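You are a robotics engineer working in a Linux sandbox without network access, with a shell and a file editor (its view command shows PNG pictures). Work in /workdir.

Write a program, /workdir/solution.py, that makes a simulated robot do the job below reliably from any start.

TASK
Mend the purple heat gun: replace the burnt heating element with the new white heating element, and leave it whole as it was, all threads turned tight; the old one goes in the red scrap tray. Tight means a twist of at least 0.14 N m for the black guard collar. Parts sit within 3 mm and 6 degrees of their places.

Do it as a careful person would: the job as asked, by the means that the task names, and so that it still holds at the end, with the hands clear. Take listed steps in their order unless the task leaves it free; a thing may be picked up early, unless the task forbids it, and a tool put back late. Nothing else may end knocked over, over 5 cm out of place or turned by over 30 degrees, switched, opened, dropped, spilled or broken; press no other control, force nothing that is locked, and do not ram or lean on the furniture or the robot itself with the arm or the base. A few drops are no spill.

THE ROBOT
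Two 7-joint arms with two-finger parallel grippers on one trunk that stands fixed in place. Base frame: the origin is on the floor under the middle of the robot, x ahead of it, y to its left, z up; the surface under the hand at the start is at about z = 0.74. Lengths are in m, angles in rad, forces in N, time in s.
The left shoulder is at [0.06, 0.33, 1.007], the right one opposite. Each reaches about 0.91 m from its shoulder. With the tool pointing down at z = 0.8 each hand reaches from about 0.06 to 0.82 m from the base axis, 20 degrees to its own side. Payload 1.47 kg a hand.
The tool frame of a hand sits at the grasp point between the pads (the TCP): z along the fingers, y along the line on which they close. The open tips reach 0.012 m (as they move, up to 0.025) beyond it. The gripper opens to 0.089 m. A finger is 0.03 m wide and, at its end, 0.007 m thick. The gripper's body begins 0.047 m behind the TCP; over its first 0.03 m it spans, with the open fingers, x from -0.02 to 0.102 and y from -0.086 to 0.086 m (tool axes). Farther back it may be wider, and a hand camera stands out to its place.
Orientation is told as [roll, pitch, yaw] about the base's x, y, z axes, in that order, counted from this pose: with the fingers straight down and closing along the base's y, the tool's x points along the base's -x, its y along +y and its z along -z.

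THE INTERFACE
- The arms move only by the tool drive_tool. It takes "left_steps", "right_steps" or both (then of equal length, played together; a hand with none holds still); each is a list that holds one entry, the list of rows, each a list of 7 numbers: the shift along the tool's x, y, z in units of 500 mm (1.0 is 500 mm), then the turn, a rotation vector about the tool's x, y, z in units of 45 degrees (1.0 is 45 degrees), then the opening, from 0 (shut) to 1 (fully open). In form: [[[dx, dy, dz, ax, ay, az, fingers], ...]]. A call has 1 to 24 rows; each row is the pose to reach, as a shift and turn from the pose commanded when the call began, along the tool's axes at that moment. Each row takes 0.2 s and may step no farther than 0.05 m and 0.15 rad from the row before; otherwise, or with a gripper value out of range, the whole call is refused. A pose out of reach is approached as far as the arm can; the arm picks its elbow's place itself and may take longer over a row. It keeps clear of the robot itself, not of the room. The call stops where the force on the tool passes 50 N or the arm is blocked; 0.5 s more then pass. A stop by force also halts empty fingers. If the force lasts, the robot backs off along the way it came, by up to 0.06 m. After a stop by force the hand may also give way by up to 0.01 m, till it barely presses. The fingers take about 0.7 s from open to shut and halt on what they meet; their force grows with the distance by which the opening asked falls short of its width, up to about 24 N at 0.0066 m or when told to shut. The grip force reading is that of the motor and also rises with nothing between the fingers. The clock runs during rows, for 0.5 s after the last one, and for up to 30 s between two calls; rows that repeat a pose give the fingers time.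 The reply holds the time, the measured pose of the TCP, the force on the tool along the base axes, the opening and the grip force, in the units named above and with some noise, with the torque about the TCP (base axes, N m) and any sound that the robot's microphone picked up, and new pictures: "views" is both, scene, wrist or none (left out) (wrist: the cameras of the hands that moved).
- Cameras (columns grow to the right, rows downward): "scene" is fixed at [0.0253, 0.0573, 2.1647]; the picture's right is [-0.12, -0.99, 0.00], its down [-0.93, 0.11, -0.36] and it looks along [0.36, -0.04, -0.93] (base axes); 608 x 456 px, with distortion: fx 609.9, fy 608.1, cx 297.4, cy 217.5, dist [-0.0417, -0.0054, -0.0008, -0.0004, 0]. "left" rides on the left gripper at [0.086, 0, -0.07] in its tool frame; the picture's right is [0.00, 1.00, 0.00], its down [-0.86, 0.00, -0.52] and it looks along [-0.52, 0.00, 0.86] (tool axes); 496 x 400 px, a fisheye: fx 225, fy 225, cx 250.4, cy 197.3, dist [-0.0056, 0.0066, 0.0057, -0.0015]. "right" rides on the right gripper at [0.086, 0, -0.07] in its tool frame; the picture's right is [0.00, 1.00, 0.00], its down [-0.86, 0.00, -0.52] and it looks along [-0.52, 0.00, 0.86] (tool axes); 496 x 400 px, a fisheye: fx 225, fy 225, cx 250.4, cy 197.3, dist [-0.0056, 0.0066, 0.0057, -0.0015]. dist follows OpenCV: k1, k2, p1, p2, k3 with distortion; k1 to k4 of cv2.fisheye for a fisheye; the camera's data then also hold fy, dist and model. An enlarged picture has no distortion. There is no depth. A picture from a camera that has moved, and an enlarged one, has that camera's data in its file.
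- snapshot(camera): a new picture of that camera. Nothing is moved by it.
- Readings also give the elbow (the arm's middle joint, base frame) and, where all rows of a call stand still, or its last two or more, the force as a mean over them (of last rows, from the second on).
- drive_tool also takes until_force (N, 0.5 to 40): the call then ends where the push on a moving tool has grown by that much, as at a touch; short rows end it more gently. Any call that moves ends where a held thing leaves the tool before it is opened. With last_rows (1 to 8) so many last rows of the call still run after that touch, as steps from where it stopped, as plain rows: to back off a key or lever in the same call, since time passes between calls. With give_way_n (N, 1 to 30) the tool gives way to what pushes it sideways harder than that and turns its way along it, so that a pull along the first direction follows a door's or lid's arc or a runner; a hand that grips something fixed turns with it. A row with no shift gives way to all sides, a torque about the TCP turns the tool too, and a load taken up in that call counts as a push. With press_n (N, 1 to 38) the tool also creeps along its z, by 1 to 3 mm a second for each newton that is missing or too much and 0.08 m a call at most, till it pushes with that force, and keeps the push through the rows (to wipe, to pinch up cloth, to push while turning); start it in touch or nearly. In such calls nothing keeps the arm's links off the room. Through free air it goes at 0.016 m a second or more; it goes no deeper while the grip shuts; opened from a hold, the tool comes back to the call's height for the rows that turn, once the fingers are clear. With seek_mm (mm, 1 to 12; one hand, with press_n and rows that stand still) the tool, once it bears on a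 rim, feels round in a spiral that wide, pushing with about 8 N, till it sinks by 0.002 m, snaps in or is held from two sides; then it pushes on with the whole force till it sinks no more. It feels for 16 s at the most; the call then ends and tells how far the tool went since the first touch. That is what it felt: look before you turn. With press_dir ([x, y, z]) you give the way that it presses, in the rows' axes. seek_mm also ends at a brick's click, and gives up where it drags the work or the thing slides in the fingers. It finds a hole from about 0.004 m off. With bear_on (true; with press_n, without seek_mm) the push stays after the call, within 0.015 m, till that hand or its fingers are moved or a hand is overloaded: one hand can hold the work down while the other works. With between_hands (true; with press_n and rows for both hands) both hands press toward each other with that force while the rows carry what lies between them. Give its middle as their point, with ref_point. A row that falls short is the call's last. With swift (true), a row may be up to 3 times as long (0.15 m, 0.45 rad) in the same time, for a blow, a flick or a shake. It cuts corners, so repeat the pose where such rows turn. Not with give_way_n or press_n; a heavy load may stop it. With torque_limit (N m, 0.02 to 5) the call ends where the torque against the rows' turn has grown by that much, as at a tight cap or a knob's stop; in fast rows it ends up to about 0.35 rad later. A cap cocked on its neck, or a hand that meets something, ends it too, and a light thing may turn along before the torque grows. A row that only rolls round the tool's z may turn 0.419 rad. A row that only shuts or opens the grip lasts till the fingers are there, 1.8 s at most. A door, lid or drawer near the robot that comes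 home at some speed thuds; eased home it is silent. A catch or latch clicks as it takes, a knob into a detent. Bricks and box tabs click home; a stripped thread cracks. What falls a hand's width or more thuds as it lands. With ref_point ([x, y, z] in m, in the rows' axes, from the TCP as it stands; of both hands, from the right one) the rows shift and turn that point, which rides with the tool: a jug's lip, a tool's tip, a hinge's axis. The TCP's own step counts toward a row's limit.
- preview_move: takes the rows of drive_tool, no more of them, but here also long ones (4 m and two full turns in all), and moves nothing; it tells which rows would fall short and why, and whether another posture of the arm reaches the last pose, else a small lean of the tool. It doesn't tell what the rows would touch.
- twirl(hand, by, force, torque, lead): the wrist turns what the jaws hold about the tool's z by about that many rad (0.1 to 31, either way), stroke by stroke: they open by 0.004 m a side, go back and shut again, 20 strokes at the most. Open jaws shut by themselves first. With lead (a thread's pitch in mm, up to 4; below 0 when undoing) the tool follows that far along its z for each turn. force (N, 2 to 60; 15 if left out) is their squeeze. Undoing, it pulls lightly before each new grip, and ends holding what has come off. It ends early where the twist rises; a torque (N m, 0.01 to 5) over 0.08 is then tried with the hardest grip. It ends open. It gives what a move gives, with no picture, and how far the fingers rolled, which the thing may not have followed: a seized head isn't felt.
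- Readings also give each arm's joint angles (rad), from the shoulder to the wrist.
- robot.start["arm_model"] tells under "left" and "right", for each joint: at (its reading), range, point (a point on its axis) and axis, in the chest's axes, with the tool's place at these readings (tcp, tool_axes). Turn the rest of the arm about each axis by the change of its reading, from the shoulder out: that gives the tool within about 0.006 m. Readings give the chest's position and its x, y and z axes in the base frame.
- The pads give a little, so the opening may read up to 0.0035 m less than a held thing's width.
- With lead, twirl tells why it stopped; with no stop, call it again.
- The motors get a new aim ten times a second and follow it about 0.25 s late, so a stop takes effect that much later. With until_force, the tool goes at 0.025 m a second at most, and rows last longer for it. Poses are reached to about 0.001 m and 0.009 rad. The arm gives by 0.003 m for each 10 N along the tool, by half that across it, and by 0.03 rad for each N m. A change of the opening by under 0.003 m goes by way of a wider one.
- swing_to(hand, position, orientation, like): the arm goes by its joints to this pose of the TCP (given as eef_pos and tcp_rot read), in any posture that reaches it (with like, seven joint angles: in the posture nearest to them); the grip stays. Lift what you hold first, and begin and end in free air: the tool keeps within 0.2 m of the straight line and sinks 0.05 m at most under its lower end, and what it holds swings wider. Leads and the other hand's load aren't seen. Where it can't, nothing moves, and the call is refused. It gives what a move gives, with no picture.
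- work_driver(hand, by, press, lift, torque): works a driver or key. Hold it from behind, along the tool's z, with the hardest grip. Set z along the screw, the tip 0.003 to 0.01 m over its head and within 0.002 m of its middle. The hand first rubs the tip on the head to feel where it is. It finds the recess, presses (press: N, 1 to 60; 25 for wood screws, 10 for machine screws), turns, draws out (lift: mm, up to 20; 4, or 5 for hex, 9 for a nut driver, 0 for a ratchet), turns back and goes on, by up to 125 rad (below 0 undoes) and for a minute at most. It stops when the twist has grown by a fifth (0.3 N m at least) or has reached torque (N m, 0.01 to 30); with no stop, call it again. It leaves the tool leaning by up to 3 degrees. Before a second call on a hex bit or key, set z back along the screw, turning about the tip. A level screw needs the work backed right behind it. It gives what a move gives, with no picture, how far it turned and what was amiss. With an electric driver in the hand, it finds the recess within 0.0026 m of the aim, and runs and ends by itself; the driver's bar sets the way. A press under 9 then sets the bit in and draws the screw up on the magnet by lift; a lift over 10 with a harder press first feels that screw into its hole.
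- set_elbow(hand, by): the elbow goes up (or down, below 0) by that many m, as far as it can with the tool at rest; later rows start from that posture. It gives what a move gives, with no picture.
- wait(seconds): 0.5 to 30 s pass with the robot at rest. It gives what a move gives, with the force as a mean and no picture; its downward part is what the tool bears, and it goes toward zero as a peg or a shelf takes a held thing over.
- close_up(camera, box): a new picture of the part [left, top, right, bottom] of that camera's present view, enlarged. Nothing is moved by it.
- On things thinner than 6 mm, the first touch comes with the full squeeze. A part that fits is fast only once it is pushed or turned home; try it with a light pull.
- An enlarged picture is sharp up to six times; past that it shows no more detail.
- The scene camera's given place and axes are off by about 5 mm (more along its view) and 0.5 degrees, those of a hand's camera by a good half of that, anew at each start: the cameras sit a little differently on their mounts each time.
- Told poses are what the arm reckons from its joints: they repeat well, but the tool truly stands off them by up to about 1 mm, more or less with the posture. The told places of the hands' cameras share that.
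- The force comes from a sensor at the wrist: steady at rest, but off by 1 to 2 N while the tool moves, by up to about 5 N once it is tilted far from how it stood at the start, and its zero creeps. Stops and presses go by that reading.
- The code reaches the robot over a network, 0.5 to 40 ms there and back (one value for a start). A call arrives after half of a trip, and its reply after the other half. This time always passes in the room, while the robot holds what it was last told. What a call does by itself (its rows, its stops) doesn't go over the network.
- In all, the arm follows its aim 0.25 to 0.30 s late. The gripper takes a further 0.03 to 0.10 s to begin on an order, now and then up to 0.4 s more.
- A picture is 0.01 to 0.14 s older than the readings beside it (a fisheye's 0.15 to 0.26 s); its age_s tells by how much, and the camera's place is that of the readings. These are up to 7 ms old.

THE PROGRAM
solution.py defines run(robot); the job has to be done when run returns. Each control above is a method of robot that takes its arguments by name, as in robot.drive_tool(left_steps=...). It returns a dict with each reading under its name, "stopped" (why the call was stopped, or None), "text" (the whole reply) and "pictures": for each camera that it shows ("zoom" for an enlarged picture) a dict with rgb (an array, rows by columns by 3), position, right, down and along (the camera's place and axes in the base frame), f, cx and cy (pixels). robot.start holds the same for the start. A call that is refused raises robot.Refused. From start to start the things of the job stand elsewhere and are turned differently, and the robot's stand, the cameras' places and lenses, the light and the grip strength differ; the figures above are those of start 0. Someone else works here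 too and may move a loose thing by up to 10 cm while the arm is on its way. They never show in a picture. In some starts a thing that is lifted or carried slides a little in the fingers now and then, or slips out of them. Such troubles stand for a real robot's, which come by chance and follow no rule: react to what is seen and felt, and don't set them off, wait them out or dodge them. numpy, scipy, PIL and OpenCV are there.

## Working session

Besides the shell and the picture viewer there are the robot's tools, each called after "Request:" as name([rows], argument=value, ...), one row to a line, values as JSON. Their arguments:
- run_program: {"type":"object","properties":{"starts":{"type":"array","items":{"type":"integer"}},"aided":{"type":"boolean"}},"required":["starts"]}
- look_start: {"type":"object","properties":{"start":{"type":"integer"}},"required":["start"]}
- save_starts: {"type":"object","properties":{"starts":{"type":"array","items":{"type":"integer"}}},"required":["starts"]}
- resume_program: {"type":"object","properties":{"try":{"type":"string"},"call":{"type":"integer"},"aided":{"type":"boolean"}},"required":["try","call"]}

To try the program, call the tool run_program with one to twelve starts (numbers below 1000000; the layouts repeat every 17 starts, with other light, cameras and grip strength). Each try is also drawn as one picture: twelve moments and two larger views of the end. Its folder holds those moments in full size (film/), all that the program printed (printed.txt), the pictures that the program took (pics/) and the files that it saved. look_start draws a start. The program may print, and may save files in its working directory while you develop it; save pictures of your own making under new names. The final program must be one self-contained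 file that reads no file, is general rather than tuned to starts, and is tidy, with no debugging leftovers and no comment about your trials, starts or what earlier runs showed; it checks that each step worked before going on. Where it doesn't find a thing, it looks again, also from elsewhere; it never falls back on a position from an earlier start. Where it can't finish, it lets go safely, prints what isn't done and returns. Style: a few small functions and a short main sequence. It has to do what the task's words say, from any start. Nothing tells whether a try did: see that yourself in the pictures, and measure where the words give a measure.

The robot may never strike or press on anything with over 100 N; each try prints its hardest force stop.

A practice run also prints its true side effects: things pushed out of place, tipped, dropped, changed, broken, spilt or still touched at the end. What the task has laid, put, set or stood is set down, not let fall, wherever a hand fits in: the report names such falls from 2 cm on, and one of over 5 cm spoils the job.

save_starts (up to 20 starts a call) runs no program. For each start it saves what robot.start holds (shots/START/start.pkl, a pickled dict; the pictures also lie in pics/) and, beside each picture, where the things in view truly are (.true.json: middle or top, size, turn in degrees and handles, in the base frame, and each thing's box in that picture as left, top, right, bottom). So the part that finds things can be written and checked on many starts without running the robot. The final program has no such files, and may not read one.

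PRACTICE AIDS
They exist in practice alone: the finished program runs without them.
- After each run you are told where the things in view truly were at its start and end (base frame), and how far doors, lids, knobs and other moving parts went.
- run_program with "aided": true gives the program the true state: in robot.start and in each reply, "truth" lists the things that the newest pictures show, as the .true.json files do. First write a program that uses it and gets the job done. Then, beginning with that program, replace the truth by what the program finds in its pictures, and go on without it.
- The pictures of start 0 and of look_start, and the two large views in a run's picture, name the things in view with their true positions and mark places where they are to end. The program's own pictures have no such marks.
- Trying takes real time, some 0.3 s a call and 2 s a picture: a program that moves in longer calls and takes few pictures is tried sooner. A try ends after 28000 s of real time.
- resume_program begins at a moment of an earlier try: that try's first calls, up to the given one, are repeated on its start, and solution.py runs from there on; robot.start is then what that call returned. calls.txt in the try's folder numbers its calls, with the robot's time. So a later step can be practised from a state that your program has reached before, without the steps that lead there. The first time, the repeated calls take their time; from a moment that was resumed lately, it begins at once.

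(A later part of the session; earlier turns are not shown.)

```bash
cd /workdir; ls; ls runs | tail -20; cat runs/038_start120/log.txt | tail -120
```

```text
__pycache__
dev
pics
runs
shots
solution.py
start0
035_start108
035_start109
035_start110
035_start111
035_start112
035_start113
036_start108
037_start114
037_start115
037_start116
037_start117
037_start118
037_start119
037_start120
037_start121
037_start122
037_start123
037_start124
037_start125
038_start120
   travel l [0.545 0.08  0.868] [ 0.   -0.9  -1.57] 15s [ 0.3  0.3 -0.1  2.1  1.2  1.   0.9] gun_held<pick<fetch<scrap
   travel r [0.535 0.02  0.965] [ 0.   -0.61  0.  ] 7s [ 0.7  0.1 -0.   2.  -0.7  0.6 -1.9] close_in<pick<fetch<scrap
018 t569 r burnt  1.05 [0.5454, 0.0207, 0.8893] d[ 1.1  1.1 -0.2] [-0.1 -0.2 -0. ]  | 1s confirm<close_in<pick<fetch<scrap
   grasp r burnt element [0.5356, 0.0207, 0.9152] [ 0.   -0.62  0.  ] open 0.026 load 2.6 room -0.0244 clutter 944
   >> 577.5 right ['heard: pop'] drive<draw_off<close_in<pick<fetch<scrap
   travel r [ 0.399 -0.419  1.012] [ 0.    0.96 -1.57] 24s [-0.3 -0.  -0.5  2.1  0.7  1.8 -2.4] look_for_tray<scrap
   patch is_red 0.0 None
   patch is_red 0.0189 [ 0.537 -0.269  0.76 ]
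   travel r [ 0.537 -0.296  0.832] [ 0.    0.96 -1.57] 11s [-0.1  0.5 -0.2  2.   1.   1.3 -2.5] set_down<scrap
019 t612 r burnt  0.79 [0.5379, -0.2674, 0.8219] d[ 1.   0.9 13.6] [-0.1  0.9  0. ]  | 3s measure_hold<set_down<scrap
020 t612 r burnt  1.01 [0.538, -0.2677, 0.8223] d[ 0.1 -0.3  0.4] [-0.2 -0.9  8.7]  | 1s measure_hold<set_down<scrap
   touch True r [0.536, -0.2958, 0.7703] open 0.0255 set_down<scrap
021 t627 r burnt  1.21 [0.5369, -0.2687, 0.7571] d[-0.4 -0.2  2.1] [90.5  0.   9.8]  | 4s confirm<scrap
   travel r [ 0.397 -0.408  1.012] [ 0.    0.96 -1.57] 9s [-0.3 -0.  -0.4  2.1  0.7  1.7 -2.4] look_for_tray<scrap
   patch is_red 0.0 None
   patch is_red 0.0166 [ 0.536 -0.269  0.76 ]
== step 5 plug in the white element call 227 t 636.0
   travel r [ 0.38  -0.162  0.822] [-0.28  0.   -1.58] 11s [ 0.   0.1  0.4  2.4  0.1  0.9 -1.2] close_in<pick<fetch<plug_in
022 t648 r white  1.08 [0.3759, -0.1515, 0.7517] d[ 0.5 -1.4 -3.3] [ 89.9   0.8 -29.9]  | 3s confirm<close_in<pick<fetch<plug_in
   grasp r white element [0.3805, -0.1635, 0.7716] [-0.28 -0.   -1.57] open 0.0255 load -1.0 room 0.0200 clutter 944
   travel r [ 0.373 -0.132  0.838] [ 0.    0.01 -1.57] 14s [ 0.  -0.1  0.5  2.6  0.1  0.7 -1.1] set_down<put_aside<fetch<plug_in
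023 t671 r white  0.87 [0.375, -0.1181, 0.8183] d[-0.4  0.9 14.8] [ -0.3   1.3 166. ]  | 2s measure_hold<set_down<put_aside<fetch<plug_in
024 t671 r white  0.93 [0.3751, -0.1179, 0.8189] d[0.1 0.3 0.6] [-0.1 -0.  -4.1]  | 1s measure_hold<set_down<put_aside<fetch<plug_in
   touch True r [0.3739, -0.1333, 0.7725] open 0.0255 set_down<put_aside<fetch<plug_in
   travel r [ 0.375 -0.146  0.818] [ 0.    0.96 -1.56] 15s [ 0.2  0.1 -0.2  2.7  1.4  1.  -2.6] close_in<pick<fetch<plug_in
025 t702 r white  1.53 [0.3735, -0.121, 0.753] d[-1.5 -1.  -2. ] [ 90.6  -0.  -10.5]  | 4s confirm<close_in<pick<fetch<plug_in
   grasp r white element [0.3738, -0.1469, 0.768] [ 0.    0.96 -1.56] open 0.0255 load -0.1 room 0.0200 clutter 944
026 t712 r white  1.01 [0.3751, -0.1205, 0.7819] d[ 1.7  0.8 13. ] [ -0.5   1.4 169.4]  | 3s measure_hold<plug_in
027 t712 r white  1.11 [0.3752, -0.1206, 0.7823] d[ 0.1 -0.1  0.4] [-0.5  0.5 -1.9]  | 1s measure_hold<plug_in
   travel r [0.559 0.023 0.97 ] [ 0.   -0.61  0.22] 15s [ 0.5  0.2  0.2  2.  -0.6  0.5 -2.2] plug_in
028 t727 r socket 1.85 [0.5451, 0.0204, 0.87] d[0.3 0.8 0. ] [-0.   0.   0.6]  | 0s plug_in
029 t727 r white  1.02 [0.5755, 0.0274, 0.9448] d[ 1.7 -0.5 14.8] [  0.3   0.  167.5]  | 2s measure_hold<plug_in
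030 t727 r white  1.16 [0.5754, 0.0274, 0.9448] d[-0.1  0.   0. ] [-0.1  0.3  0.6]  | 1s measure_hold<plug_in
   aim [0.5285, 0.0163, 0.9147] [-0.001 -0.615  0.225]
031 t733 r white  1.09 [0.545, 0.0204, 0.919] d[ 0.  -0.2 14. ] [ -0.3   0.  167.7]  | 2s measure_hold<insert<plug_in
032 t733 r white  1.19 [0.5451, 0.0205, 0.9191] d[0.1 0.  0.1] [-0.3  0.  -0.7]  | 1s measure_hold<insert<plug_in
   aim [0.5284, 0.0164, 0.9146] [ 0.001 -0.614  0.23 ]
   touch True r [0.5277, 0.017, 0.9249] open 0.0255 sink<insert<plug_in
   >> 745.7 right ['heard: snap'] drive<touch<sink<insert<plug_in
   touch True r [0.5279, 0.0166, 0.9145] open 0.0255 sink<insert<plug_in
   touch True r [0.5283, 0.0162, 0.9142] open 0.0255 plug_in
== step 6 put the tube back call 282 t 754.2
   travel l [0.545 0.02  0.977] [0.   0.   0.03] 170s [ 0.3  0.4  0.3  1.5 -0.1  1.2 -2.5] over_gun<sight<put_on<refit_tube
033 t762 l white  0.76 [0.5433, 0.0194, 0.8895] d[-1.4 -0.2  0. ] [-0.  0.  0.]  | 1s sight<put_on<refit_tube
   travel l [0.445 0.12  0.84 ] [0.  0.  0.1] 12s [ 0.2  0.1  0.3  2.3 -0.   0.7 -2.5] close_in<pick<fetch<put_on<refit_tube
034 t776 l tube 1.60 [0.4447, 0.1205, 0.773] d[ 0.1  0.1 -2. ] [-0.  0.  0.]  | 1s confirm<close_in<pick<fetch<put_on<refit_tube
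   grasp l tube [0.4447, 0.1205, 0.79] [0.  0.  0.1] open 0.0328 load -0.3 room 0.0200 clutter 944
   travel l [0.544 0.019 1.012] [0.   0.   0.03] 5s [ 0.3  0.4  0.3  1.5 -0.1  1.3 -2.5] over_gun<put_on<refit_tube
035 t790 l tube 1.40 [0.5445, 0.0196, 0.9944] d[ 0.4  0.6 14.5] [-0.1  0.1 -0. ]  | 2s measure_hold<insert<put_on<refit_tube
036 t790 l tube 1.58 [0.5444, 0.0197, 0.9947] d[-0.1  0.2  0.2] [-0.   0.1  0. ]  | 1s measure_hold<insert<put_on<refit_tube
   aim [0.5433, 0.019, 0.9152] [ 0.003 -0.001  0.031]
   touch True l [0.5436, 0.0181, 0.9198] open 0.0328 sink<insert<put_on<refit_tube
   >> 809.9 left ['heard: pop'] drive<rub<sink<insert<put_on<refit_tube
037 t814 l tube 1.39 [0.5437, 0.019, 0.9705] d[-0.2 -0.1 13.9] [ 0.1  0.2 -5.7]  | 2s measure_hold<insert<put_on<refit_tube
038 t814 l tube 1.58 [0.5436, 0.0192, 0.9704] d[-0.2  0.2 -0.1] [0.1 0.  0. ]  | 1s measure_hold<insert<put_on<refit_tube
   aim [0.5436, 0.0189, 0.9153] [ 0.    -0.004  0.031]
   touch True l [0.5435, 0.0186, 0.9199] open 0.0328 sink<insert<put_on<refit_tube
   touch True l [0.5435, 0.019, 0.9159] open 0.0328 sink<insert<put_on<refit_tube
   travel l [0.544 0.019 0.977] [0.   0.   0.03] 3s [ 0.3  0.4  0.4  1.6 -0.1  1.2 -2.5] over_gun<sight<refit_tube
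039 t834 l tube 1.44 [0.5437, 0.0191, 0.8993] d[-0.2 -0.4  0.3] [-0.  0.  0.]  | 1s sight<refit_tube
TROUBLE ('the element has come loose',) refit_tube call 327
Trouble: the element has come loose
== step 6 put the tube back call 330 t 838.6
   travel l [0.544 0.019 0.966] [0.   0.   0.03] 3s [ 0.3  0.4  0.4  1.6 -0.1  1.2 -2.5] close_in<pick<take_off<refit_tube
040 t842 l tube 1.52 [0.543, 0.0191, 0.8991] d[-0.6 -0.  -0.2] [-0.1  0.8  0. ]  | 1s confirm<close_in<pick<take_off<refit_tube
   grasp l tube [0.543, 0.0191, 0.9161] [0.   0.   0.03] open 0.0328 load -0.2 room -0.0213 clutter 944
   travel l [0.443 0.12  0.855] [ 0.   -0.01  0.2 ] 13s [ 0.2  0.1  0.3  2.3 -0.   0.7 -2.4] set_down<put_aside<take_off<refit_tube
041 t865 l tube 1.40 [0.4448, 0.1205, 0.8391] d[ 0.8  1.  14.3] [-0.1 -0.6  0. ]  | 2s measure_hold<set_down<put_aside<take_off<refit_tube
042 t865 l tube 1.56 [0.4446, 0.1206, 0.8391] d[-0.2  0.1  0. ] [0. 0. 0.]  | 1s measure_hold<set_down<put_aside<take_off<refit_tube
   touch True l [0.4432, 0.1198, 0.7901] open 0.0325 set_down<put_aside<take_off<refit_tube
   travel l [0.544 0.079 0.868] [ 0.   -0.9  -1.57] 15s [ 0.2  0.3 -0.   2.1  1.2  1.   0.9] gun_held<pick<fetch<plug_in<refit_tube
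   travel r [0.534 0.019 0.965] [ 0.   -0.61  0.  ] 9s [ 0.7  0.1  0.   2.  -0.7  0.6 -1.9] close_in<pick<fetch<plug_in<refit_tube
043 t915 r white  1.12 [0.5443, 0.0201, 0.8893] d[ 1.   0.7 -0.2] [ 0.1  0.3 -0. ]  | 1s confirm<close_in<pick<fetch<plug_in<refit_tube
   >> 922.6 right ['heard: snap'] drive<fingers<grasp<close_in<pick<fetch<plug_in<refi
   grasp r white element [0.5345, 0.0202, 0.9152] [ 0.   -0.61  0.  ] open 0.026 load 2.2 room -0.0244 clutter 944
   >> 924.5 right ['heard: pop'] drive<draw_off<close_in<pick<fetch<plug_in<refit_tub
044 t940 r white  1.17 [0.5461, 0.0214, 0.9348] d[ 1.   0.4 13.9] [-0.   0.8 -0. ]  | 2s measure_hold<plug_in<refit_tube
045 t940 r white  1.35 [0.5461, 0.0214, 0.9348] d[-0.  -0.   0.1] [-0.   0.1 -0.8]  | 1s measure_hold<plug_in<refit_tube
   travel r [0.559 0.019 0.97 ] [ 0.   -0.61  0.01] 10s [ 0.7  0.2  0.   2.  -0.7  0.6 -1.9] plug_in<refit_tube
046 t950 r socket 1.82 [0.5443, 0.0205, 0.8697] d[ 0.6  1.4 -0.3] [-0.   0.   0.3]  | 1s plug_in<refit_tube
047 t950 r white  1.07 [0.5696, 0.0201, 0.943] d[-0.1  0.3 13.3] [ -0.1   0.5 179.6]  | 2s measure_hold<plug_in<refit_tube
048 t950 r white  1.34 [0.5695, 0.0203, 0.9431] d[-0.1  0.2  0.1] [-0.1  0.  -0.2]  | 1s measure_hold<plug_in<refit_tube
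   aim [0.5327, 0.0193, 0.916] [ 0.006 -0.63   0.012]
049 t956 r white  1.13 [0.5438, 0.0197, 0.9193] d[ 0.3 -0.3 14.2] [  0.   -0.6 179.5]  | 2s measure_hold<insert<plug_in<refit_tube
050 t956 r white  1.33 [0.5436, 0.0197, 0.9193] d[-0.1 -0.   0. ] [-0.   0.1  0.1]  | 1s measure_hold<insert<plug_in<refit_tube
   aim [0.5329, 0.0196, 0.9159] [ 0.006 -0.617  0.01 ]
   >> 964.0 right ['heard: snap'] drive<touch<sink<insert<plug_in<refit_tube
   touch True r [0.5334, 0.0197, 0.9156] open 0.026 sink<insert<plug_in<refit_tube
   touch True r [0.5339, 0.0198, 0.9153] open 0.026 plug_in<refit_tube
   travel l [0.544 0.019 0.977] [0.   0.   0.03] 43s [ 0.3  0.4  0.3  1.6 -0.1  1.2 -2.5] over_gun<sight<put_on<refit_tube
051 t981 l white  0.78 [0.5433, 0.0198, 0.8895] d[-0.4  0.7  0. ] [-0.  0.  0.]  | 1s sight<put_on<refit_tube
   travel l [0.444 0.121 0.84 ] [0.  0.  0.1] 12s [ 0.2  0.1  0.3  2.3 -0.   0.7 -2.5] close_in<pick<fetch<put_on<refit_tube
052 t995 l tube 1.58 [0.4447, 0.1201, 0.7731] d[ 0.2 -0.5 -1.9] [-0.  0.  0.]  | 1s confirm<close_in<pick<fetch<put_on<refit_tube
   grasp l tube [0.4447, 0.1201, 0.7901] [ 0.01 -0.    0.1 ] open 0.032 load -0.4 room 0.0200 clutter 944
   travel l [0.544 0.02  1.012] [0.   0.   0.03] 5s [ 0.3  0.4  0.3  1.5 -0.1  1.3 -2.5] over_gun<put_on<refit_tube
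053 t1007 l tube 1.40 [0.5438, 0.0195, 0.9958] d[ 0.1  0.9 14.1] [-0.1  0.   0. ]  | 2s measure_hold<insert<put_on<refit_tube
054 t1007 l tube 1.54 [0.5437, 0.0198, 0.9959] d[-0.1  0.2  0.1] [ 0.1  0.1 -0. ]  | 1s measure_hold<insert<put_on<refit_tube
   aim [0.544, 0.0194, 0.9158] [ 0.008 -0.003  0.031]
   touch True l [0.5441, 0.0195, 0.9163] open 0.032 sink<insert<put_on<refit_tube
   travel l [0.544 0.02  0.977] [0.   0.   0.03] 3s [ 0.3  0.4  0.3  1.6 -0.1  1.2 -2.4] over_gun<sight<refit_tube
055 t1023 l tube 1.41 [0.5438, 0.0198, 0.8987] d[-0.   0.1 -0.3] [-0.  0.  0.]  | 1s sight<refit_tube
== step 7 screw the collar on tight call 429 t 1027.1
   travel l [0.544 0.02  0.977] [0.   0.   0.03] 2s [ 0.3  0.4  0.4  1.6 -0.1  1.2 -2.5] over_gun<sight<put_on<refit_collar
056 t1029 l tube 1.42 [0.5436, 0.0199, 0.8985] d[-0.2  0.1 -0.5] [-0.  0.  0.]  | 1s sight<put_on<refit_collar
   travel l [0.375 0.24  0.826] [0.   0.   0.32] 13s [ 0.1 -0.2  0.2  2.7  0.1  0.6 -2.6] close_in<pick<fetch<put_on<refit_collar
057 t1044 l collar 1.20 [0.3752, 0.2395, 0.7558] d[ 0.4 -0.1 -1.2] [-0.  0.  0.]  | 2s confirm<close_in<pick<fetch<put_on<refit_collar
   grasp l collar [0.3752, 0.2395, 0.7758] [ 0.   -0.01  0.33] open 0.0512 load -0.4 room 0.0200 clutter 944
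   travel l [0.544 0.02  1.012] [0.   0.   0.03] 6s [ 0.3  0.4  0.3  1.5 -0.1  1.3 -2.5] over_gun<put_on<refit_collar
058 t1057 l collar 0.98 [0.5434, 0.0201, 0.9909] d[-0.2 -0.2 13.5] [ 0.   0.4 -0. ]  | 2s measure_hold<insert<put_on<refit_collar
059 t1057 l collar 0.94 [0.5431, 0.0201, 0.9913] d[-0.2  0.   0.4] [-0.2  0.  -0. ]  | 1s measure_hold<insert<put_on<refit_collar
   aim [0.5433, 0.0196, 0.8959] [ 0.006 -0.016  0.028]
   touch True l [0.544, 0.019, 0.9552] open 0.0504 sink<insert<put_on<refit_collar
060 t1075 l collar 1.05 [0.5447, 0.0185, 0.9476] d[ 0.1  0.1 13.5] [0.2 0.4 0. ]  | 2s measure_hold<insert<put_on<refit_collar
061 t1075 l collar 1.00 [0.5446, 0.0186, 0.9475] d[-0.1  0.1 -0.1] [-0.1  0.  -0. ]  | 1s measure_hold<insert<put_on<refit_collar
   aim [0.5432, 0.0194, 0.8965] [ 0.004 -0.023  0.028]
   touch True l [0.5435, 0.0196, 0.8974] open 0.0504 sink<insert<put_on<refit_collar
   >> 1151.8 left ['fingers rolled: 12.147', 'strokes: 6', 'stopped: the twist at the wrist rose to the torque asked for'] twirl<refit_collar
   travel l [0.544 0.02  0.977] [0.   0.   0.03] 8s [ 0.1  0.4  0.5  1.6 -0.2  1.3 -2.4] over_gun<sight<refit_collar
062 t1161 l tube 1.37 [0.5436, 0.0195, 0.8993] d[ 0.  -0.4  0.3] [-0.  0.  0.]  | 1s sight<refit_collar
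063 t1161 l collar 0.76 [0.5434, 0.0191, 0.8707] d[-0.2 -0.5  0.7] [-0.  0.  0.]  | 1s refit_collar
```

```bash
cd /workdir; cat dev/main.py | sed -n 1,600p
```

```text
"""Mends the purple heat gun: collar and tube off, elements swapped, tube and collar back on.

Parts are found by fitting their outlines to enlarged pictures of the hand cameras. A pose is a
centre and a frame, whose z is the part's axis and whose y runs through an element's two pins.
A hand's frame is that of its roll, pitch and yaw: upright with the fingers down. A part is stood
up or laid down by taking it at one of the pitches OVER and UNDER and putting it at the other.
"""
import re
from collections import namedtuple
from contextlib import contextmanager, nullcontext
from dataclasses import dataclass

import cv2
import numpy as np
from scipy.spatial.transform import Rotation

UP = np.array([0.0, 0.0, 1.0])
TOOL_AXES = np.diag([-1.0, 1.0, -1.0])
UPRIGHT = np.eye(3)
LYING = Rotation.from_euler('y', -90, degrees=True).as_matrix()
OVER, UNDER = np.radians([55, -35])     # pitches with the camera over and under the fingers
ROLL = 0.28                             # how far a hand may lean sideways over a lying part
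FULL_OPENING = 0.0888
TABLE = 0.74
SOCKET_TOP = TABLE + 0.130
CLEAR = TABLE + 0.272                   # at this height even a part that has slid clears the gun
REACH = 0.668                           # how far from its shoulder a hand gets at that height
HIGH = TABLE + 0.36                     # a hand at this height may swing freely
BARREL = 0.061                          # the width of the gun's body
THREAD = 0.006                          # how far the collar is screwed down
CELL = 0.002
GRID = np.mgrid[0.1:0.9:CELL, -0.7:0.7:CELL, :1][..., 0].transpose(1, 2, 0)

Pose = namedtuple('Pose', 'centre frame')
Grip = namedtuple('Grip', 'merit hand pos angles')


class Trouble(Exception):
    """A step did not work out."""


def heading(angle):
    return np.array([np.cos(angle), np.sin(angle), 0.0])


def bearing(vector):
    return np.arctan2(vector[1], vector[0])


def wrap(angle, middle=0.0):
    return (angle - middle + np.pi) % (2 * np.pi) - np.pi + middle


def slope(rise, run):
    """The angle of a line, whichever way round it is taken."""
    return wrap(2 * np.arctan2(rise, run)) / 2


def frame_of(angles):
    return Rotation.from_euler('xyz', angles).as_matrix()


def at_height(point, z):
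    return np.array([point[0], point[1], z])


def apart(a, b):
    return np.linalg.norm((a - b)[:2])


def alike(angles, others, within):
    return abs(wrap(np.subtract(angles, others))).max() < within


def with_axis(frame, axis):
    """The frame, turned the shortest way till its z lies along an axis."""
    return Rotation.align_vectors([axis], [frame[:, 2]])[0].as_matrix() @ frame


def stance(frame):
    """1 for an upright part, 0 for a lying one and -1 for one that is upside down."""
    return int(np.sign(frame[2, 2]) * (abs(frame[2, 2]) > 0.7))


# ---------------------------------------------------------------- the parts

def arc(radius, height, start=-2.0, end=2.0, count=40, y=0.0, face=0):
    """Points of a circle round the axis (mm), in quarter turns from the side facing the camera.
    With face 1 or -1 they show only from above or from below."""
    return [(y, radius, height, start + (k + 0.5) / count * (end - start), 0, face)
            for k in range(count)]


def flanks(radius, low, high, count, y=0.0):
    """Points of a cylinder's two contour lines (mm)."""
    return [(y, radius, h, side, 1, 0) for side in (-1, 1) for h in np.linspace(low, high, count)]


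def pin(y):
    return (flanks(1.75, -28.5, -22.5, 5, y) + arc(1.75, -19.3, -0.7, 0.7, 5, y, -1)
            + arc(0.6, -30.5, -0.6, 0.6, 6, y, 1) + arc(0.7, -30.5, 1.4, 2.6, 6, y, -1))


def outline(*pieces):
    return np.array(sum(pieces, [])) * [1e-3, 1e-3, 1e-3, 1, 1, 1]


ELEMENT_EDGES = outline(
    *[arc(13, 4 * ring + h, -0.65, 0.65, 6) for ring in range(8) for h in (-7.25, -6.05)],
    pin(-6.5), pin(6.5), flanks(13, -18.5, 27, 12),
    arc(13, -19.3, -0.9, 0.9, 12), arc(13, -19.3, 1.1, 2.9, 8, face=-1),
    arc(11.4, 30.8, -0.9, 0.9, 10), arc(11.4, 30.8, 1.1, 2.9, 12, face=1))
TUBE_EDGES = outline(
    arc(15, 33, count=48, face=1), arc(16.5, 33, -1, 1, 16), arc(16.5, 33, 1, 3, 16, face=1),
    flanks(16.5, -12, 28, 8), arc(20.5, -31, -1, 1, 12),
    arc(20.5, -33, 1, 3, 16, face=-1), arc(15, -33, count=24, face=-1))
COLLAR_EDGES = outline(
    arc(26.6, -15, -0.9, 0.9, 24), arc(25.5, -3.5, -0.8, 0.8, 10), flanks(26.1, -13, 9, 5),
    arc(25.9, 10.8, 0.9, 1.5, 8, face=1), arc(25.9, 10.8, -1.5, -0.9, 8, face=1),
    arc(22, 15, -1, 1, 8), arc(22, 15, 1.5, 2.5, 10, face=1),
    arc(16.9, 15, -1, 1, 24, face=1), arc(16.9, 15, 1, 3, 8, face=1),
    arc(26.6, -15, 1, 3, 24, face=-1), arc(21, -15, count=24, face=-1))
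SOCKET_EDGES = outline(
    arc(14.3, 0, count=48), arc(14.2, -3, -0.9, 0.9, 20), arc(20.6, -3.8, 1, 3, 24),
    arc(2, 0, count=16, y=-6.5), arc(2, 0, count=16, y=6.5))


@dataclass(eq=False)
class Part:
    """A round part: its looks, its measures, and where it was last known to be."""
    name: str
    edges: np.ndarray
    width: float
    length: float
    seat: float                 # height of its centre in the whole gun
    hold: float = 0.0           # it is held so far above its centre
    pinned: bool = False
    least: float = 0.9          # the least score of a true fit
    cover: float = 0.0          # the least share of its outline that shows when it is searched for
    blur: float = 0.15          # how far its edges are from true circles (mm)
    shades: tuple = (0, 9)      # its brightness as a share of the table's
    pose: Pose = None
    lost: bool = False

    def resting(self, point, frame):
        """The part's pose when it rests on a point, turned as a frame is."""
        x, y, z = frame[:, 2]
        return Pose(point + (abs(z) * self.length + np.hypot(x, y) * self.width) / 2 * UP, frame)

    def on_table(self, point, reach, way):
        """The guess and the span for the part in a stance, within a reach (mm) of a point."""
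        point = at_height(point, TABLE + 0.002)
        if way:
            return self.resting(point, np.diag([1, way, way])), [reach, reach, 4, 0, 0, 0]
        spin = 95 if self.pinned and reach < 20 else 0
        return self.resting(point, LYING), [4, reach, reach, 185, 5, spin]


# ---------------------------------------------------------------- seeing

def project(picture, points):
    v = (points - picture['position']) @ picture['axes'].T
    if picture.get('model') == 'fisheye':
        radius = np.hypot(v[..., 0], v[..., 1]) + 1e-9
        gain = np.arctan2(radius, v[..., 2]) / radius
    else:
        gain = 1 / np.maximum(v[..., 2], 1e-3)
    return picture['f'] * gain[..., None] * v[..., :2] + [picture['cx'], picture['cy']]


def sample(image, pixels):
    return cv2.remap(image, pixels.astype(np.float32), None, cv2.INTER_LINEAR)


def edge_field(picture, blur):
    """Cosine and sine of twice the direction of the edges, weighted by their local prominence."""
    image = cv2.GaussianBlur(picture['rgb'].astype(np.float32), (0, 0), 0.9)
    gradient = cv2.Scharr(image, -1, 1, 0) + 1j * cv2.Scharr(image, -1, 0, 1)
    twice, power = -(gradient ** 2).sum(2), (abs(gradient) ** 2).sum(2)
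    around = cv2.GaussianBlur(power, (0, 0), 1.3 * blur + 1.5) + 6 * np.median(power) + 1
    weight = picture.get('mask', 1) / around
    return cv2.GaussianBlur(np.dstack([twice.real, twice.imag]), (0, 0), blur) * weight[..., None]


def background(picture):
    """The table's colour in a wide picture."""
    return np.percentile(picture['rgb'], 80, axis=(0, 1))


def masked(picture, part, table_colour):
    """The picture with a mask that keeps only what is grey and about as bright as the part."""
    shade = cv2.GaussianBlur(picture['rgb'].astype(np.float32), (0, 0), 1) / table_colour
    low, high = shade.min(2), shade.max(2)
    mask = (low > 0.75 * high - 0.02) & (low >= part.shades[0]) & (high < part.shades[1])
    spread = cv2.erode if part.shades[0] else cv2.dilate
    return dict(picture, mask=spread(mask.astype(np.uint8), np.ones((7, 7), np.uint8)))


def drawn(picture, edges, centres, frames):
    """Where an outline's points show for each pose, their directions, and which of them show."""
    y, radius, height, quarters, lengthwise, face = edges.T
    eye = np.einsum('nji,nj->in', frames, picture['position'] - centres)[..., None]
    graze = np.arccos(np.minimum(1, radius / np.hypot(eye[0], eye[1] - y)))
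    angle = np.arctan2(eye[1] - y, eye[0]) + quarters * np.where(lengthwise, graze, np.pi / 2)
    cos, sin = np.cos(angle), np.sin(angle)
    points = np.stack([radius * cos, y + radius * sin, height + 0 * cos], -1)
    along = np.stack([(lengthwise - 1) * sin, (1 - lengthwise) * cos, lengthwise + 0 * cos], -1)
    here, next_to = (project(picture, centres[:, None] + p @ frames.transpose(0, 2, 1))
                     for p in (points, points + 1e-4 * along))
    step = next_to - here
    shows = face * (eye[2] - height) >= 0.2 * abs(face) * np.hypot(eye[0], eye[1])
    return here, np.arctan2(step[..., 1], step[..., 0]), shows


def agreement(picture, field, edges, centres, frames, cap=np.inf):
    pixels, direction, shows = drawn(picture, edges, centres, frames)
    found = sample(field, pixels)
    agrees = found[..., 0] * np.cos(2 * direction) + found[..., 1] * np.sin(2 * direction)
    return (np.minimum(agrees, cap) * shows).sum(1) / shows.sum(1)


def trust(picture, part, centres, frames):
    """Below 1 for an element seen nearly end-on, as its rings then all fit on any one edge."""
    eye = picture['position'] - centres
    sine = np.linalg.norm(np.cross(eye, frames[..., 2]), axis=1) / np.linalg.norm(eye, axis=1)
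    return np.minimum(1, sine / 0.38) if part.pinned else 1


def fit(picture, part, guess, span, mesh=2.5, starts=3):
    """Likely poses of a part, as (score, pose), refined from the best of a grid. Span is how far
    it may be from the guess along the guess's x, y, z (mm) and round them (degrees)."""
    unit = np.array([1e-3] * 3 + [np.pi / 180] * 3)
    span, step = span * unit, np.array([mesh] * 3 + [3 * mesh] * 2 + [30]) * unit
    pixels_per_mm = picture['f'] / np.linalg.norm(guess.centre - picture['position']) / 1000
    fields = [edge_field(picture, max(0.7, blur * pixels_per_mm))
              for blur in np.geomspace(0.4 * mesh, part.blur, 4)]

    def poses(q):
        return (guess.centre + q[:, :3] @ guess.frame.T,
                guess.frame @ Rotation.from_euler('XYZ', q[:, 3:]).as_matrix())

    def scores(q, field, edges):
        tried = poses(q)
        return agreement(picture, field, edges, *tried) * trust(picture, part, *tried)

    def ranked(q, field, edges):
        batches = np.array_split(q, len(q) // 2000 + 1)
        return q[np.argsort(-np.concatenate([scores(b, field, edges) for b in batches]))]

    ticks = [np.arange(-(s // d), s // d + 1) * d for s, d in zip(span, step)]
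    grid = ranked(np.stack(np.meshgrid(*ticks), -1).reshape(-1, 6), fields[0], part.edges[::5])
    random, found = np.random.default_rng(0), []
    while len(grid) and len(found) < starts:
        q, spread = grid[0], np.diag(np.minimum(span, step)) ** 2
        grid = grid[(abs(grid - q) > np.maximum(1.5 * step, span / 6)).any(1)]
        for level in range(16):
            tries = np.clip(random.multivariate_normal(q, spread, 300), -span, span)
            best = ranked(tries, fields[level // 4], part.edges)[:30]
            q, spread = best.mean(0), 0.3 * spread + 1.2 * np.cov(best.T)
        centres, frames = poses(q[None])
        found.append((scores(q[None], fields[-1], part.edges)[0], Pose(centres[0], frames[0])))
    return found


def best_fits(picture, part, guesses, **options):
    found = [item for guess in guesses for item in fit(picture, part, *guess, **options)]
    return sorted(found, key=lambda item: -item[0])


def is_plausible(picture, part, centre, frame, table_colour):
    """Whether an element shows white if it is the new one and dark if it is the burnt one, and
    whether another part's fit rests on most of its outline rather than on one strong edge."""
    if part.pinned:
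        spots = centre + np.mgrid[-5:6, -5:6, :1][..., 0].transpose(1, 2, 0) / 1000
        shade = np.median(sample(picture['rgb'], project(picture, spots)) / table_colour)
        return (shade > 0.62) == (part.shades[1] > 1)
    field = edge_field(picture, 0.7)
    return agreement(picture, field, part.edges, centre[None], frame[None], cap=1)[0] > part.cover


def is_purple(red, green, blue):
    return (blue > 1.35 * green + 5) & (red > 1.1 * green)


def is_red(red, green, blue):
    return (red > 2.2 * green + 10) & (red > 2.2 * blue + 10) & (green < 1.35 * blue + 5)


def is_vivid(*channels):
    return np.min(channels, 0) < 0.76 * np.max(channels, 0) - 8


def cells(picture, coloured, z):
    """Which cells of the GRID show in a colour, seen on the plane at height z."""
    colours = sample(cv2.GaussianBlur(picture['rgb'], (0, 0), 1), project(picture, GRID + z * UP))
    return coloured(*colours.astype(float).transpose(2, 0, 1))


def patch(picture, coloured, z):
    """Area and middle of the largest patch of a colour, seen on the plane at height z."""
    mask = cells(picture, coloured, z)
    count, labels = cv2.connectedComponents(cv2.dilate(mask.astype(np.uint8), None, iterations=4))
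    if count < 2:
        return 0.0, None
    inside = GRID[(labels == np.bincount(labels[mask]).argmax()) & mask]
    middle = cv2.minAreaRect(inside[:, :2].astype(np.float32))[0]
    return len(inside) * CELL ** 2, at_height(middle, z)


def low_things(picture, table_colour):
    """The coloured things that stand on the table, as thin posts (x, y, radius, top)."""
    picture, top = dict(picture, rgb=picture['rgb'] * 160.0 / table_colour), TABLE + 0.018
    covered = cells(picture, is_vivid, TABLE + 0.002) & cells(picture, is_vivid, top - 0.002)
    return [(x, y, CELL / 2, top) for x, y, _ in GRID[covered]]


# ---------------------------------------------------------------- one hand

def clearance(pos, angles, opening, posts):
    """How far a gripper, taken as spheres (x, y, z, radius), keeps off upright posts."""
    finger = [(x, 0.004, -0.018, 0.004) for x in (-0.011, -0.004, 0.004, 0.011)]
    finger += [(0, 0.003, 0.002, 0.012), (0, 0.012, 0.024, 0.016), (0, 0.02, 0.055, 0.024)]
    spheres = [(x, side * (opening / 2 + y), z, r) for x, y, z, r in finger for side in (-1, 1)]
    spheres += [(0, y, z, 0.04) for y in (-0.02, 0.02) for z in (0.085, 0.13, 0.175)]
    spheres, posts = np.array(spheres + [(-0.08, 0, 0.08, 0.035)]), np.array(posts)
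    centres = (pos + spheres[:, :3] @ frame_of(angles).T)[:, None]
    beside = np.linalg.norm(centres[..., :2] - posts[:, :2], axis=2) - posts[:, 2]
    return (np.maximum(beside, centres[..., 2] - posts[:, 3]) - spheres[:, 3:]).min()


class Hand:
    """An arm with its gripper and its camera."""

    def __init__(self, robot, side, sounds):
        self.robot, self.side = robot, side
        self.sounds = sounds        # the snaps and pops of the socket that were heard so far
        self.sign = 1 if side == 'left' else -1
        self.shoulder = np.array([0.06, 0.33 * self.sign, 1.007])
        self.part = None            # what it holds
        self.hold = None            # the pose of that in the hand's frame
        self.spins = []             # how that seemed to be turned round its axis at each look
        self.picture = None         # the last one in which it looked for a part
        self.camera_error = np.zeros(6)
        self.note(robot.wait(seconds=0.5))
        self.grip = self.opening
        self.mount = self.snapshot()
        self.mount['position'] = (self.mount['position'] - self.pos) @ self.frame
        self.mount['axes'] = self.mount['axes'] @ self.frame

    def note(self, reply):
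        """Takes in a reply, checks the hold, and returns why the call was stopped."""
        self.pos, self.angles, self.joints = (
            np.array(reply[f'{self.side}_{key}'], float)
            for key in ('eef_pos', 'tcp_rot', 'joint angles'))
        self.opening = reply[f'{self.side}_opening']
        self.angles[2] = wrap(self.angles[2], self.yaw_at(self.pos, self.joints[6] + np.pi))
        self.frame = frame_of(self.angles)
        self.load = -reply[f'{self.side}_contact_force'][2]
        self.sounds += re.findall(r'\b(?:snap|pop)\b', reply['text'])
        if self.part:
            self.part.pose = Pose(self.pos + self.frame @ self.hold.centre,
                                  self.frame @ self.hold.frame)
            if self.opening < self.part.width - 0.006:
                part, self.part = self.part, None
                raise lose(part, 'slipped out of the fingers')
        return reply['stopped'] or ''

    def latched(self):
        return self.sounds[-1:] == ['snap']

    def yaw_at(self, point, turned=0.6):
        """The yaw at a point, turned so far from where the camera is toward the shoulder."""
        return bearing(point - self.shoulder) + self.sign * turned

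    def unwound(self, yaw, point):
        """The yaw, counted so that the last joint gets there without passing its stop."""
        if abs(wrap(yaw - self.angles[2])) < 0.3:
            return wrap(yaw, self.angles[2])
        return wrap(yaw, self.yaw_at(point, np.pi - 0.35))

    def drawn_in(self, point, reach, z):
        """The point at height z, drawn in to within a reach of the shoulder."""
        share = min(1, reach / apart(point, self.shoulder))
        return at_height(self.shoulder + share * (point - self.shoulder), z)

    def drive(self, poses, **options):
        """Goes through poses (position, angles), and returns whether until_force ended that."""
        rows = [self.row(*pose) for pose in poses]
        stopped = self.note(self.robot.drive_tool(**{f'{self.side}_steps': [rows]}, **options))
        if stopped and 'until_force' not in options:
            raise Trouble(f'the {self.side} hand was stopped: {stopped}')
        return bool(stopped)

    def go(self, pos=None, angles=None, step=0.03, rest=1, **options):
        """Moves in a straight line, and returns whether until_force ended the move."""
        pos = self.pos if pos is None else pos
        angles = np.array(self.angles if angles is None else angles, float)
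        angles[2] = self.unwound(angles[2], pos)
        for _ in range(5):
            shift, turn = pos - self.pos, angles - self.angles
            count = int(max(np.linalg.norm(shift) / step, np.linalg.norm(turn) / 0.12)) + 1
            shares = np.minimum(1, np.arange(1, count + rest + 1) / count)[:24]
            poses = [(self.pos + share * shift, self.angles + share * turn) for share in shares]
            if self.drive(poses, **options):
                return True
            if count + rest <= 24:
                break
        short = np.linalg.norm(pos - self.pos) > 0.006 or abs(angles - self.angles).max() > 0.06
        if short and rest:
            raise Trouble(f'the {self.side} hand does not reach {pos.round(3)}')
        return False

    def row(self, pos, angles):
        shift = (pos - self.pos) @ self.frame @ TOOL_AXES
        turn = Rotation.from_matrix(self.frame.T @ frame_of(angles)).as_rotvec() @ TOOL_AXES
        return [*map(float, shift / 0.5), *map(float, turn / (np.pi / 4)),
                float(min(1, self.grip / FULL_OPENING))]

    def settle(self, pos, angles):
        for _ in range(3):
            self.go(pos, angles, step=0.015)
            if apart(pos, self.pos) < 0.0004:
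                break

    def touch(self, depth, force=2.5):
        """Sinks slowly, and returns whether it met something."""
        return self.go(self.pos - depth * UP, step=0.002, rest=0, until_force=force)

    def lower(self, pos, angles=None):
        """Comes down gently through what should be free air."""
        if self.go(pos, angles, step=0.01, until_force=7):
            raise Trouble(f'something is in the way of the {self.side} hand')

    def rise(self):
        if self.pos[2] < CLEAR - 0.005:
            self.go(at_height(self.pos, min(CLEAR, self.pos[2] + 0.03)), step=0.006, rest=0)
            self.go(self.drawn_in(self.pos, REACH, CLEAR), rest=0,
                    step=0.012 if self.pos[2] > SOCKET_TOP else 0.03)

    def swing(self, pos, yaw):
        """Swings by the joints to high over a point, which also sets the elbow straight. Where
        the arm finds no way for that, it goes there in a straight line."""
        self.go(self.drawn_in(self.pos, 0.45, HIGH), step=0.045, rest=0)
        ahead, pos = self.yaw_at(pos, 0), self.drawn_in(pos, 0.45, HIGH)
        like = np.array([-self.sign * ahead, 0, 0, 1.7, 0, 1.5,
                         wrap(self.sign * (yaw - ahead) - np.pi, -0.35)])
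        try:
            self.note(self.robot.swing_to(hand=self.side, position=pos.tolist(),
                                          orientation=[0, 0, float(wrap(yaw))], like=like.tolist()))
        except self.robot.Refused:
            self.go(pos, [0, 0, yaw], step=0.04, rest=0)

    def travel(self, pos, angles):
        """Goes up, across and down to a pose."""
        if apart(pos, self.pos) > 0.01 or not alike(angles, self.angles, 0.2):
            self.rise()
            turn = abs(self.unwound(angles[2], pos) - self.angles[2])
            if turn > 1.8 or abs(self.joints[2]) > 0.7 or apart(pos, self.pos) > 0.46:
                self.swing(pos, angles[2])
            self.go(self.drawn_in(pos, REACH, max(CLEAR, pos[2])), angles, step=0.04)
        if np.linalg.norm(pos - self.pos) > 0.003:
            self.lower(pos, angles)

    def home(self):
        spot = np.array([0.32, 0.42 * self.sign, HIGH])
        if np.linalg.norm(self.pos - spot) > 0.02:
            self.rise()
            self.swing(spot, self.yaw_at(spot))

    def fingers(self, opening):
        self.grip = opening
        self.go()

    def take_up(self, part):
        """Counts a part as held, if the fingers are as wide as it is."""
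        if abs(self.opening - part.width) > 0.004:
            raise lose(part, 'is not between the fingers')
        self.part, self.grip = part, 0
        self.hold = Pose((part.pose.centre - self.pos) @ self.frame, self.frame.T @ part.pose.frame)

    def grasp(self, part, pos):
        self.lower(pos)
        self.fingers(0)
        self.take_up(part)
        self.spins = []

    def draw_off(self, load):
        """Lifts the held part off the gun, and checks by the load that it has come free."""
        part, pos = self.part, self.pos
        self.go(pos + 0.016 * UP, step=0.004, rest=2)
        if self.load > load + 3:
            self.go(pos, step=0.003)
            self.release(0.018)
            raise Trouble(f'the {part.name} sticks in the gun')

    def release(self, gap):
        part, self.part = self.part, None
        self.fingers(part.width + gap)

    def twirl(self, **how):
        stopped = self.note(self.robot.twirl(hand=self.side, **how))
        self.grip = self.opening
        return stopped

    def corrected(self, picture):
        """The picture, with the camera's place put right."""
        shift, turn = self.camera_error.reshape(2, 3) @ self.frame.T
        axes = [picture[key] for key in ('right', 'down', 'along')]
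        return dict(picture, position=picture['position'] + shift,
                    axes=Rotation.from_rotvec(turn).apply(axes))

    def snapshot(self):
        return self.corrected(self.robot.snapshot(camera=self.side)['pictures'][self.side])

    def close_up(self, point, radius):
        point = (point - self.pos) @ self.frame
        half = max(42, self.mount['f'] * radius / np.linalg.norm(point - self.mount['position']))
        size = np.array(self.mount['rgb'].shape[1::-1])
        half = min(half, size.min() / 2)
        middle = np.clip(project(self.mount, point), half, size - half)
        box = [int(edge) for edge in (*(middle - half), *(middle + half))]
        return self.corrected(self.robot.close_up(camera=self.side, box=box)['pictures']['zoom'])

    def see(self, part, *guesses, table_colour=None, **options):
        """Looks for a part about guesses (pose and span), and returns whether it is there.
        A held part's spin is taken to be as before where its pins don't tell it."""
        pose, span = guesses[0]
        self.picture = picture = self.close_up(pose.centre, 0.038 + np.median(span[:3]) / 1000)
        if table_colour is not None:
            picture = masked(picture, part, table_colour)
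        held, fits = part is self.part, best_fits(picture, part, guesses, **options)
        score, (centre, frame) = max(fits, key=lambda found: found[0] + 0.12 * (
            held and np.linalg.norm(found[1].centre - part.pose.centre) < 0.004))
        if score < part.least * (0.9 if held else 1):
            return False
        if 'mask' in picture and not is_plausible(picture, part, centre, frame, table_colour):
            return False
        eye = picture['position'] - centre
        hidden = eye @ frame[:, 2] > 0.45 * np.linalg.norm(eye)
        if part.pose and (hidden and part.pinned or held and not span[5]):
            frame = with_axis(part.pose.frame, frame[:, 2])
        part.pose, part.lost = Pose(centre, frame), False
        return True

    def measure_hold(self):
        """Looks how far the part has slid and swung in the fingers, and tells if it shows."""
        part = self.part
        sunk = Pose(part.pose.centre - 0.014 * UP, with_axis(self.frame, part.pose.frame[:, 2]))
        seen = (self.see(part, (sunk, [32, 3, 28, 3, 60, 0]), (part.pose, [4, 4, 4, 4, 4, 0]),
                         mesh=3.5, starts=8)
                and self.see(part, (part.pose, [4, 4, 6, 6, 6, 35 * part.pinned]), starts=4))
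        if seen:
            self.take_up(part)
            self.steady_spin()
        return seen

    def steady_spin(self):
        """A part can't spin in the fingers, so the median of all looks at its spin is taken."""
        self.spins.append(slope(*self.hold.frame[1, :2]))
        error = np.median(wrap(2 * (self.spins[-1] - np.array(self.spins)))) / 2
        self.hold = Pose(self.hold.centre, self.hold.frame @ frame_of([0, 0, -error]))

    def pose_for(self, goal):
        """The hand's position and angles that bring the held part to a pose."""
        frame = goal.frame @ self.hold.frame.T
        return goal.centre - frame @ self.hold.centre, Rotation.from_matrix(frame).as_euler('xyz')

    def resting_pose(self, point):
        """The hand's position and angles that put the held part on a point: a tube or collar
        upright if it can be, else lying with its lower end to the left and any pins level."""
        _, pins, axis = self.hold.frame.T
        lean = np.arctan2(axis[0], axis[2])
        pitch = min(1.1, wrap(np.pi - 2 * lean, 2.0) / 2)
        if -0.9 < lean < 0.75 and not self.part.pinned:
            angles = [0, -lean, 0.2 * self.sign]
        elif pitch < 0.3:
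            angles = [-rolled(self.part, pins), pitch, -np.pi / 2 * np.sign(axis[0])]
        else:
            angles = [0, pitch, np.pi / 2 * self.sign]
        frame = frame_of(angles)
        centre = self.part.resting(point, frame @ self.hold.frame).centre
        return centre - frame @ self.hold.centre, angles

    def set_down(self, point, by_eye=True):
        """Puts the held part down on a point by touch, and lets go without rolling it."""
        part = self.part
        self.travel(*self.resting_pose(point + 0.065 * UP))
        seen = by_eye and self.measure_hold()
        pos, angles = self.resting_pose(point)
        if seen:
            move = self.lower if alike(angles, self.angles, 0.8) else self.travel
            move(pos + 0.02 * UP, angles)
        if not self.touch(self.pos[2] - TABLE) or seen and self.pos[2] > pos[2] + 0.01:
            raise Trouble(f'the {part.name} finds no level ground')
        lying = not stance(part.pose.frame)
        self.release(0.0035 if lying else 0.018)
        self.go(rest=4 * lying)
        self.go(self.pos + 0.016 * UP, step=0.003, rest=0)
        self.go(self.pos + 0.04 * UP)
        part.lost = not seen
```

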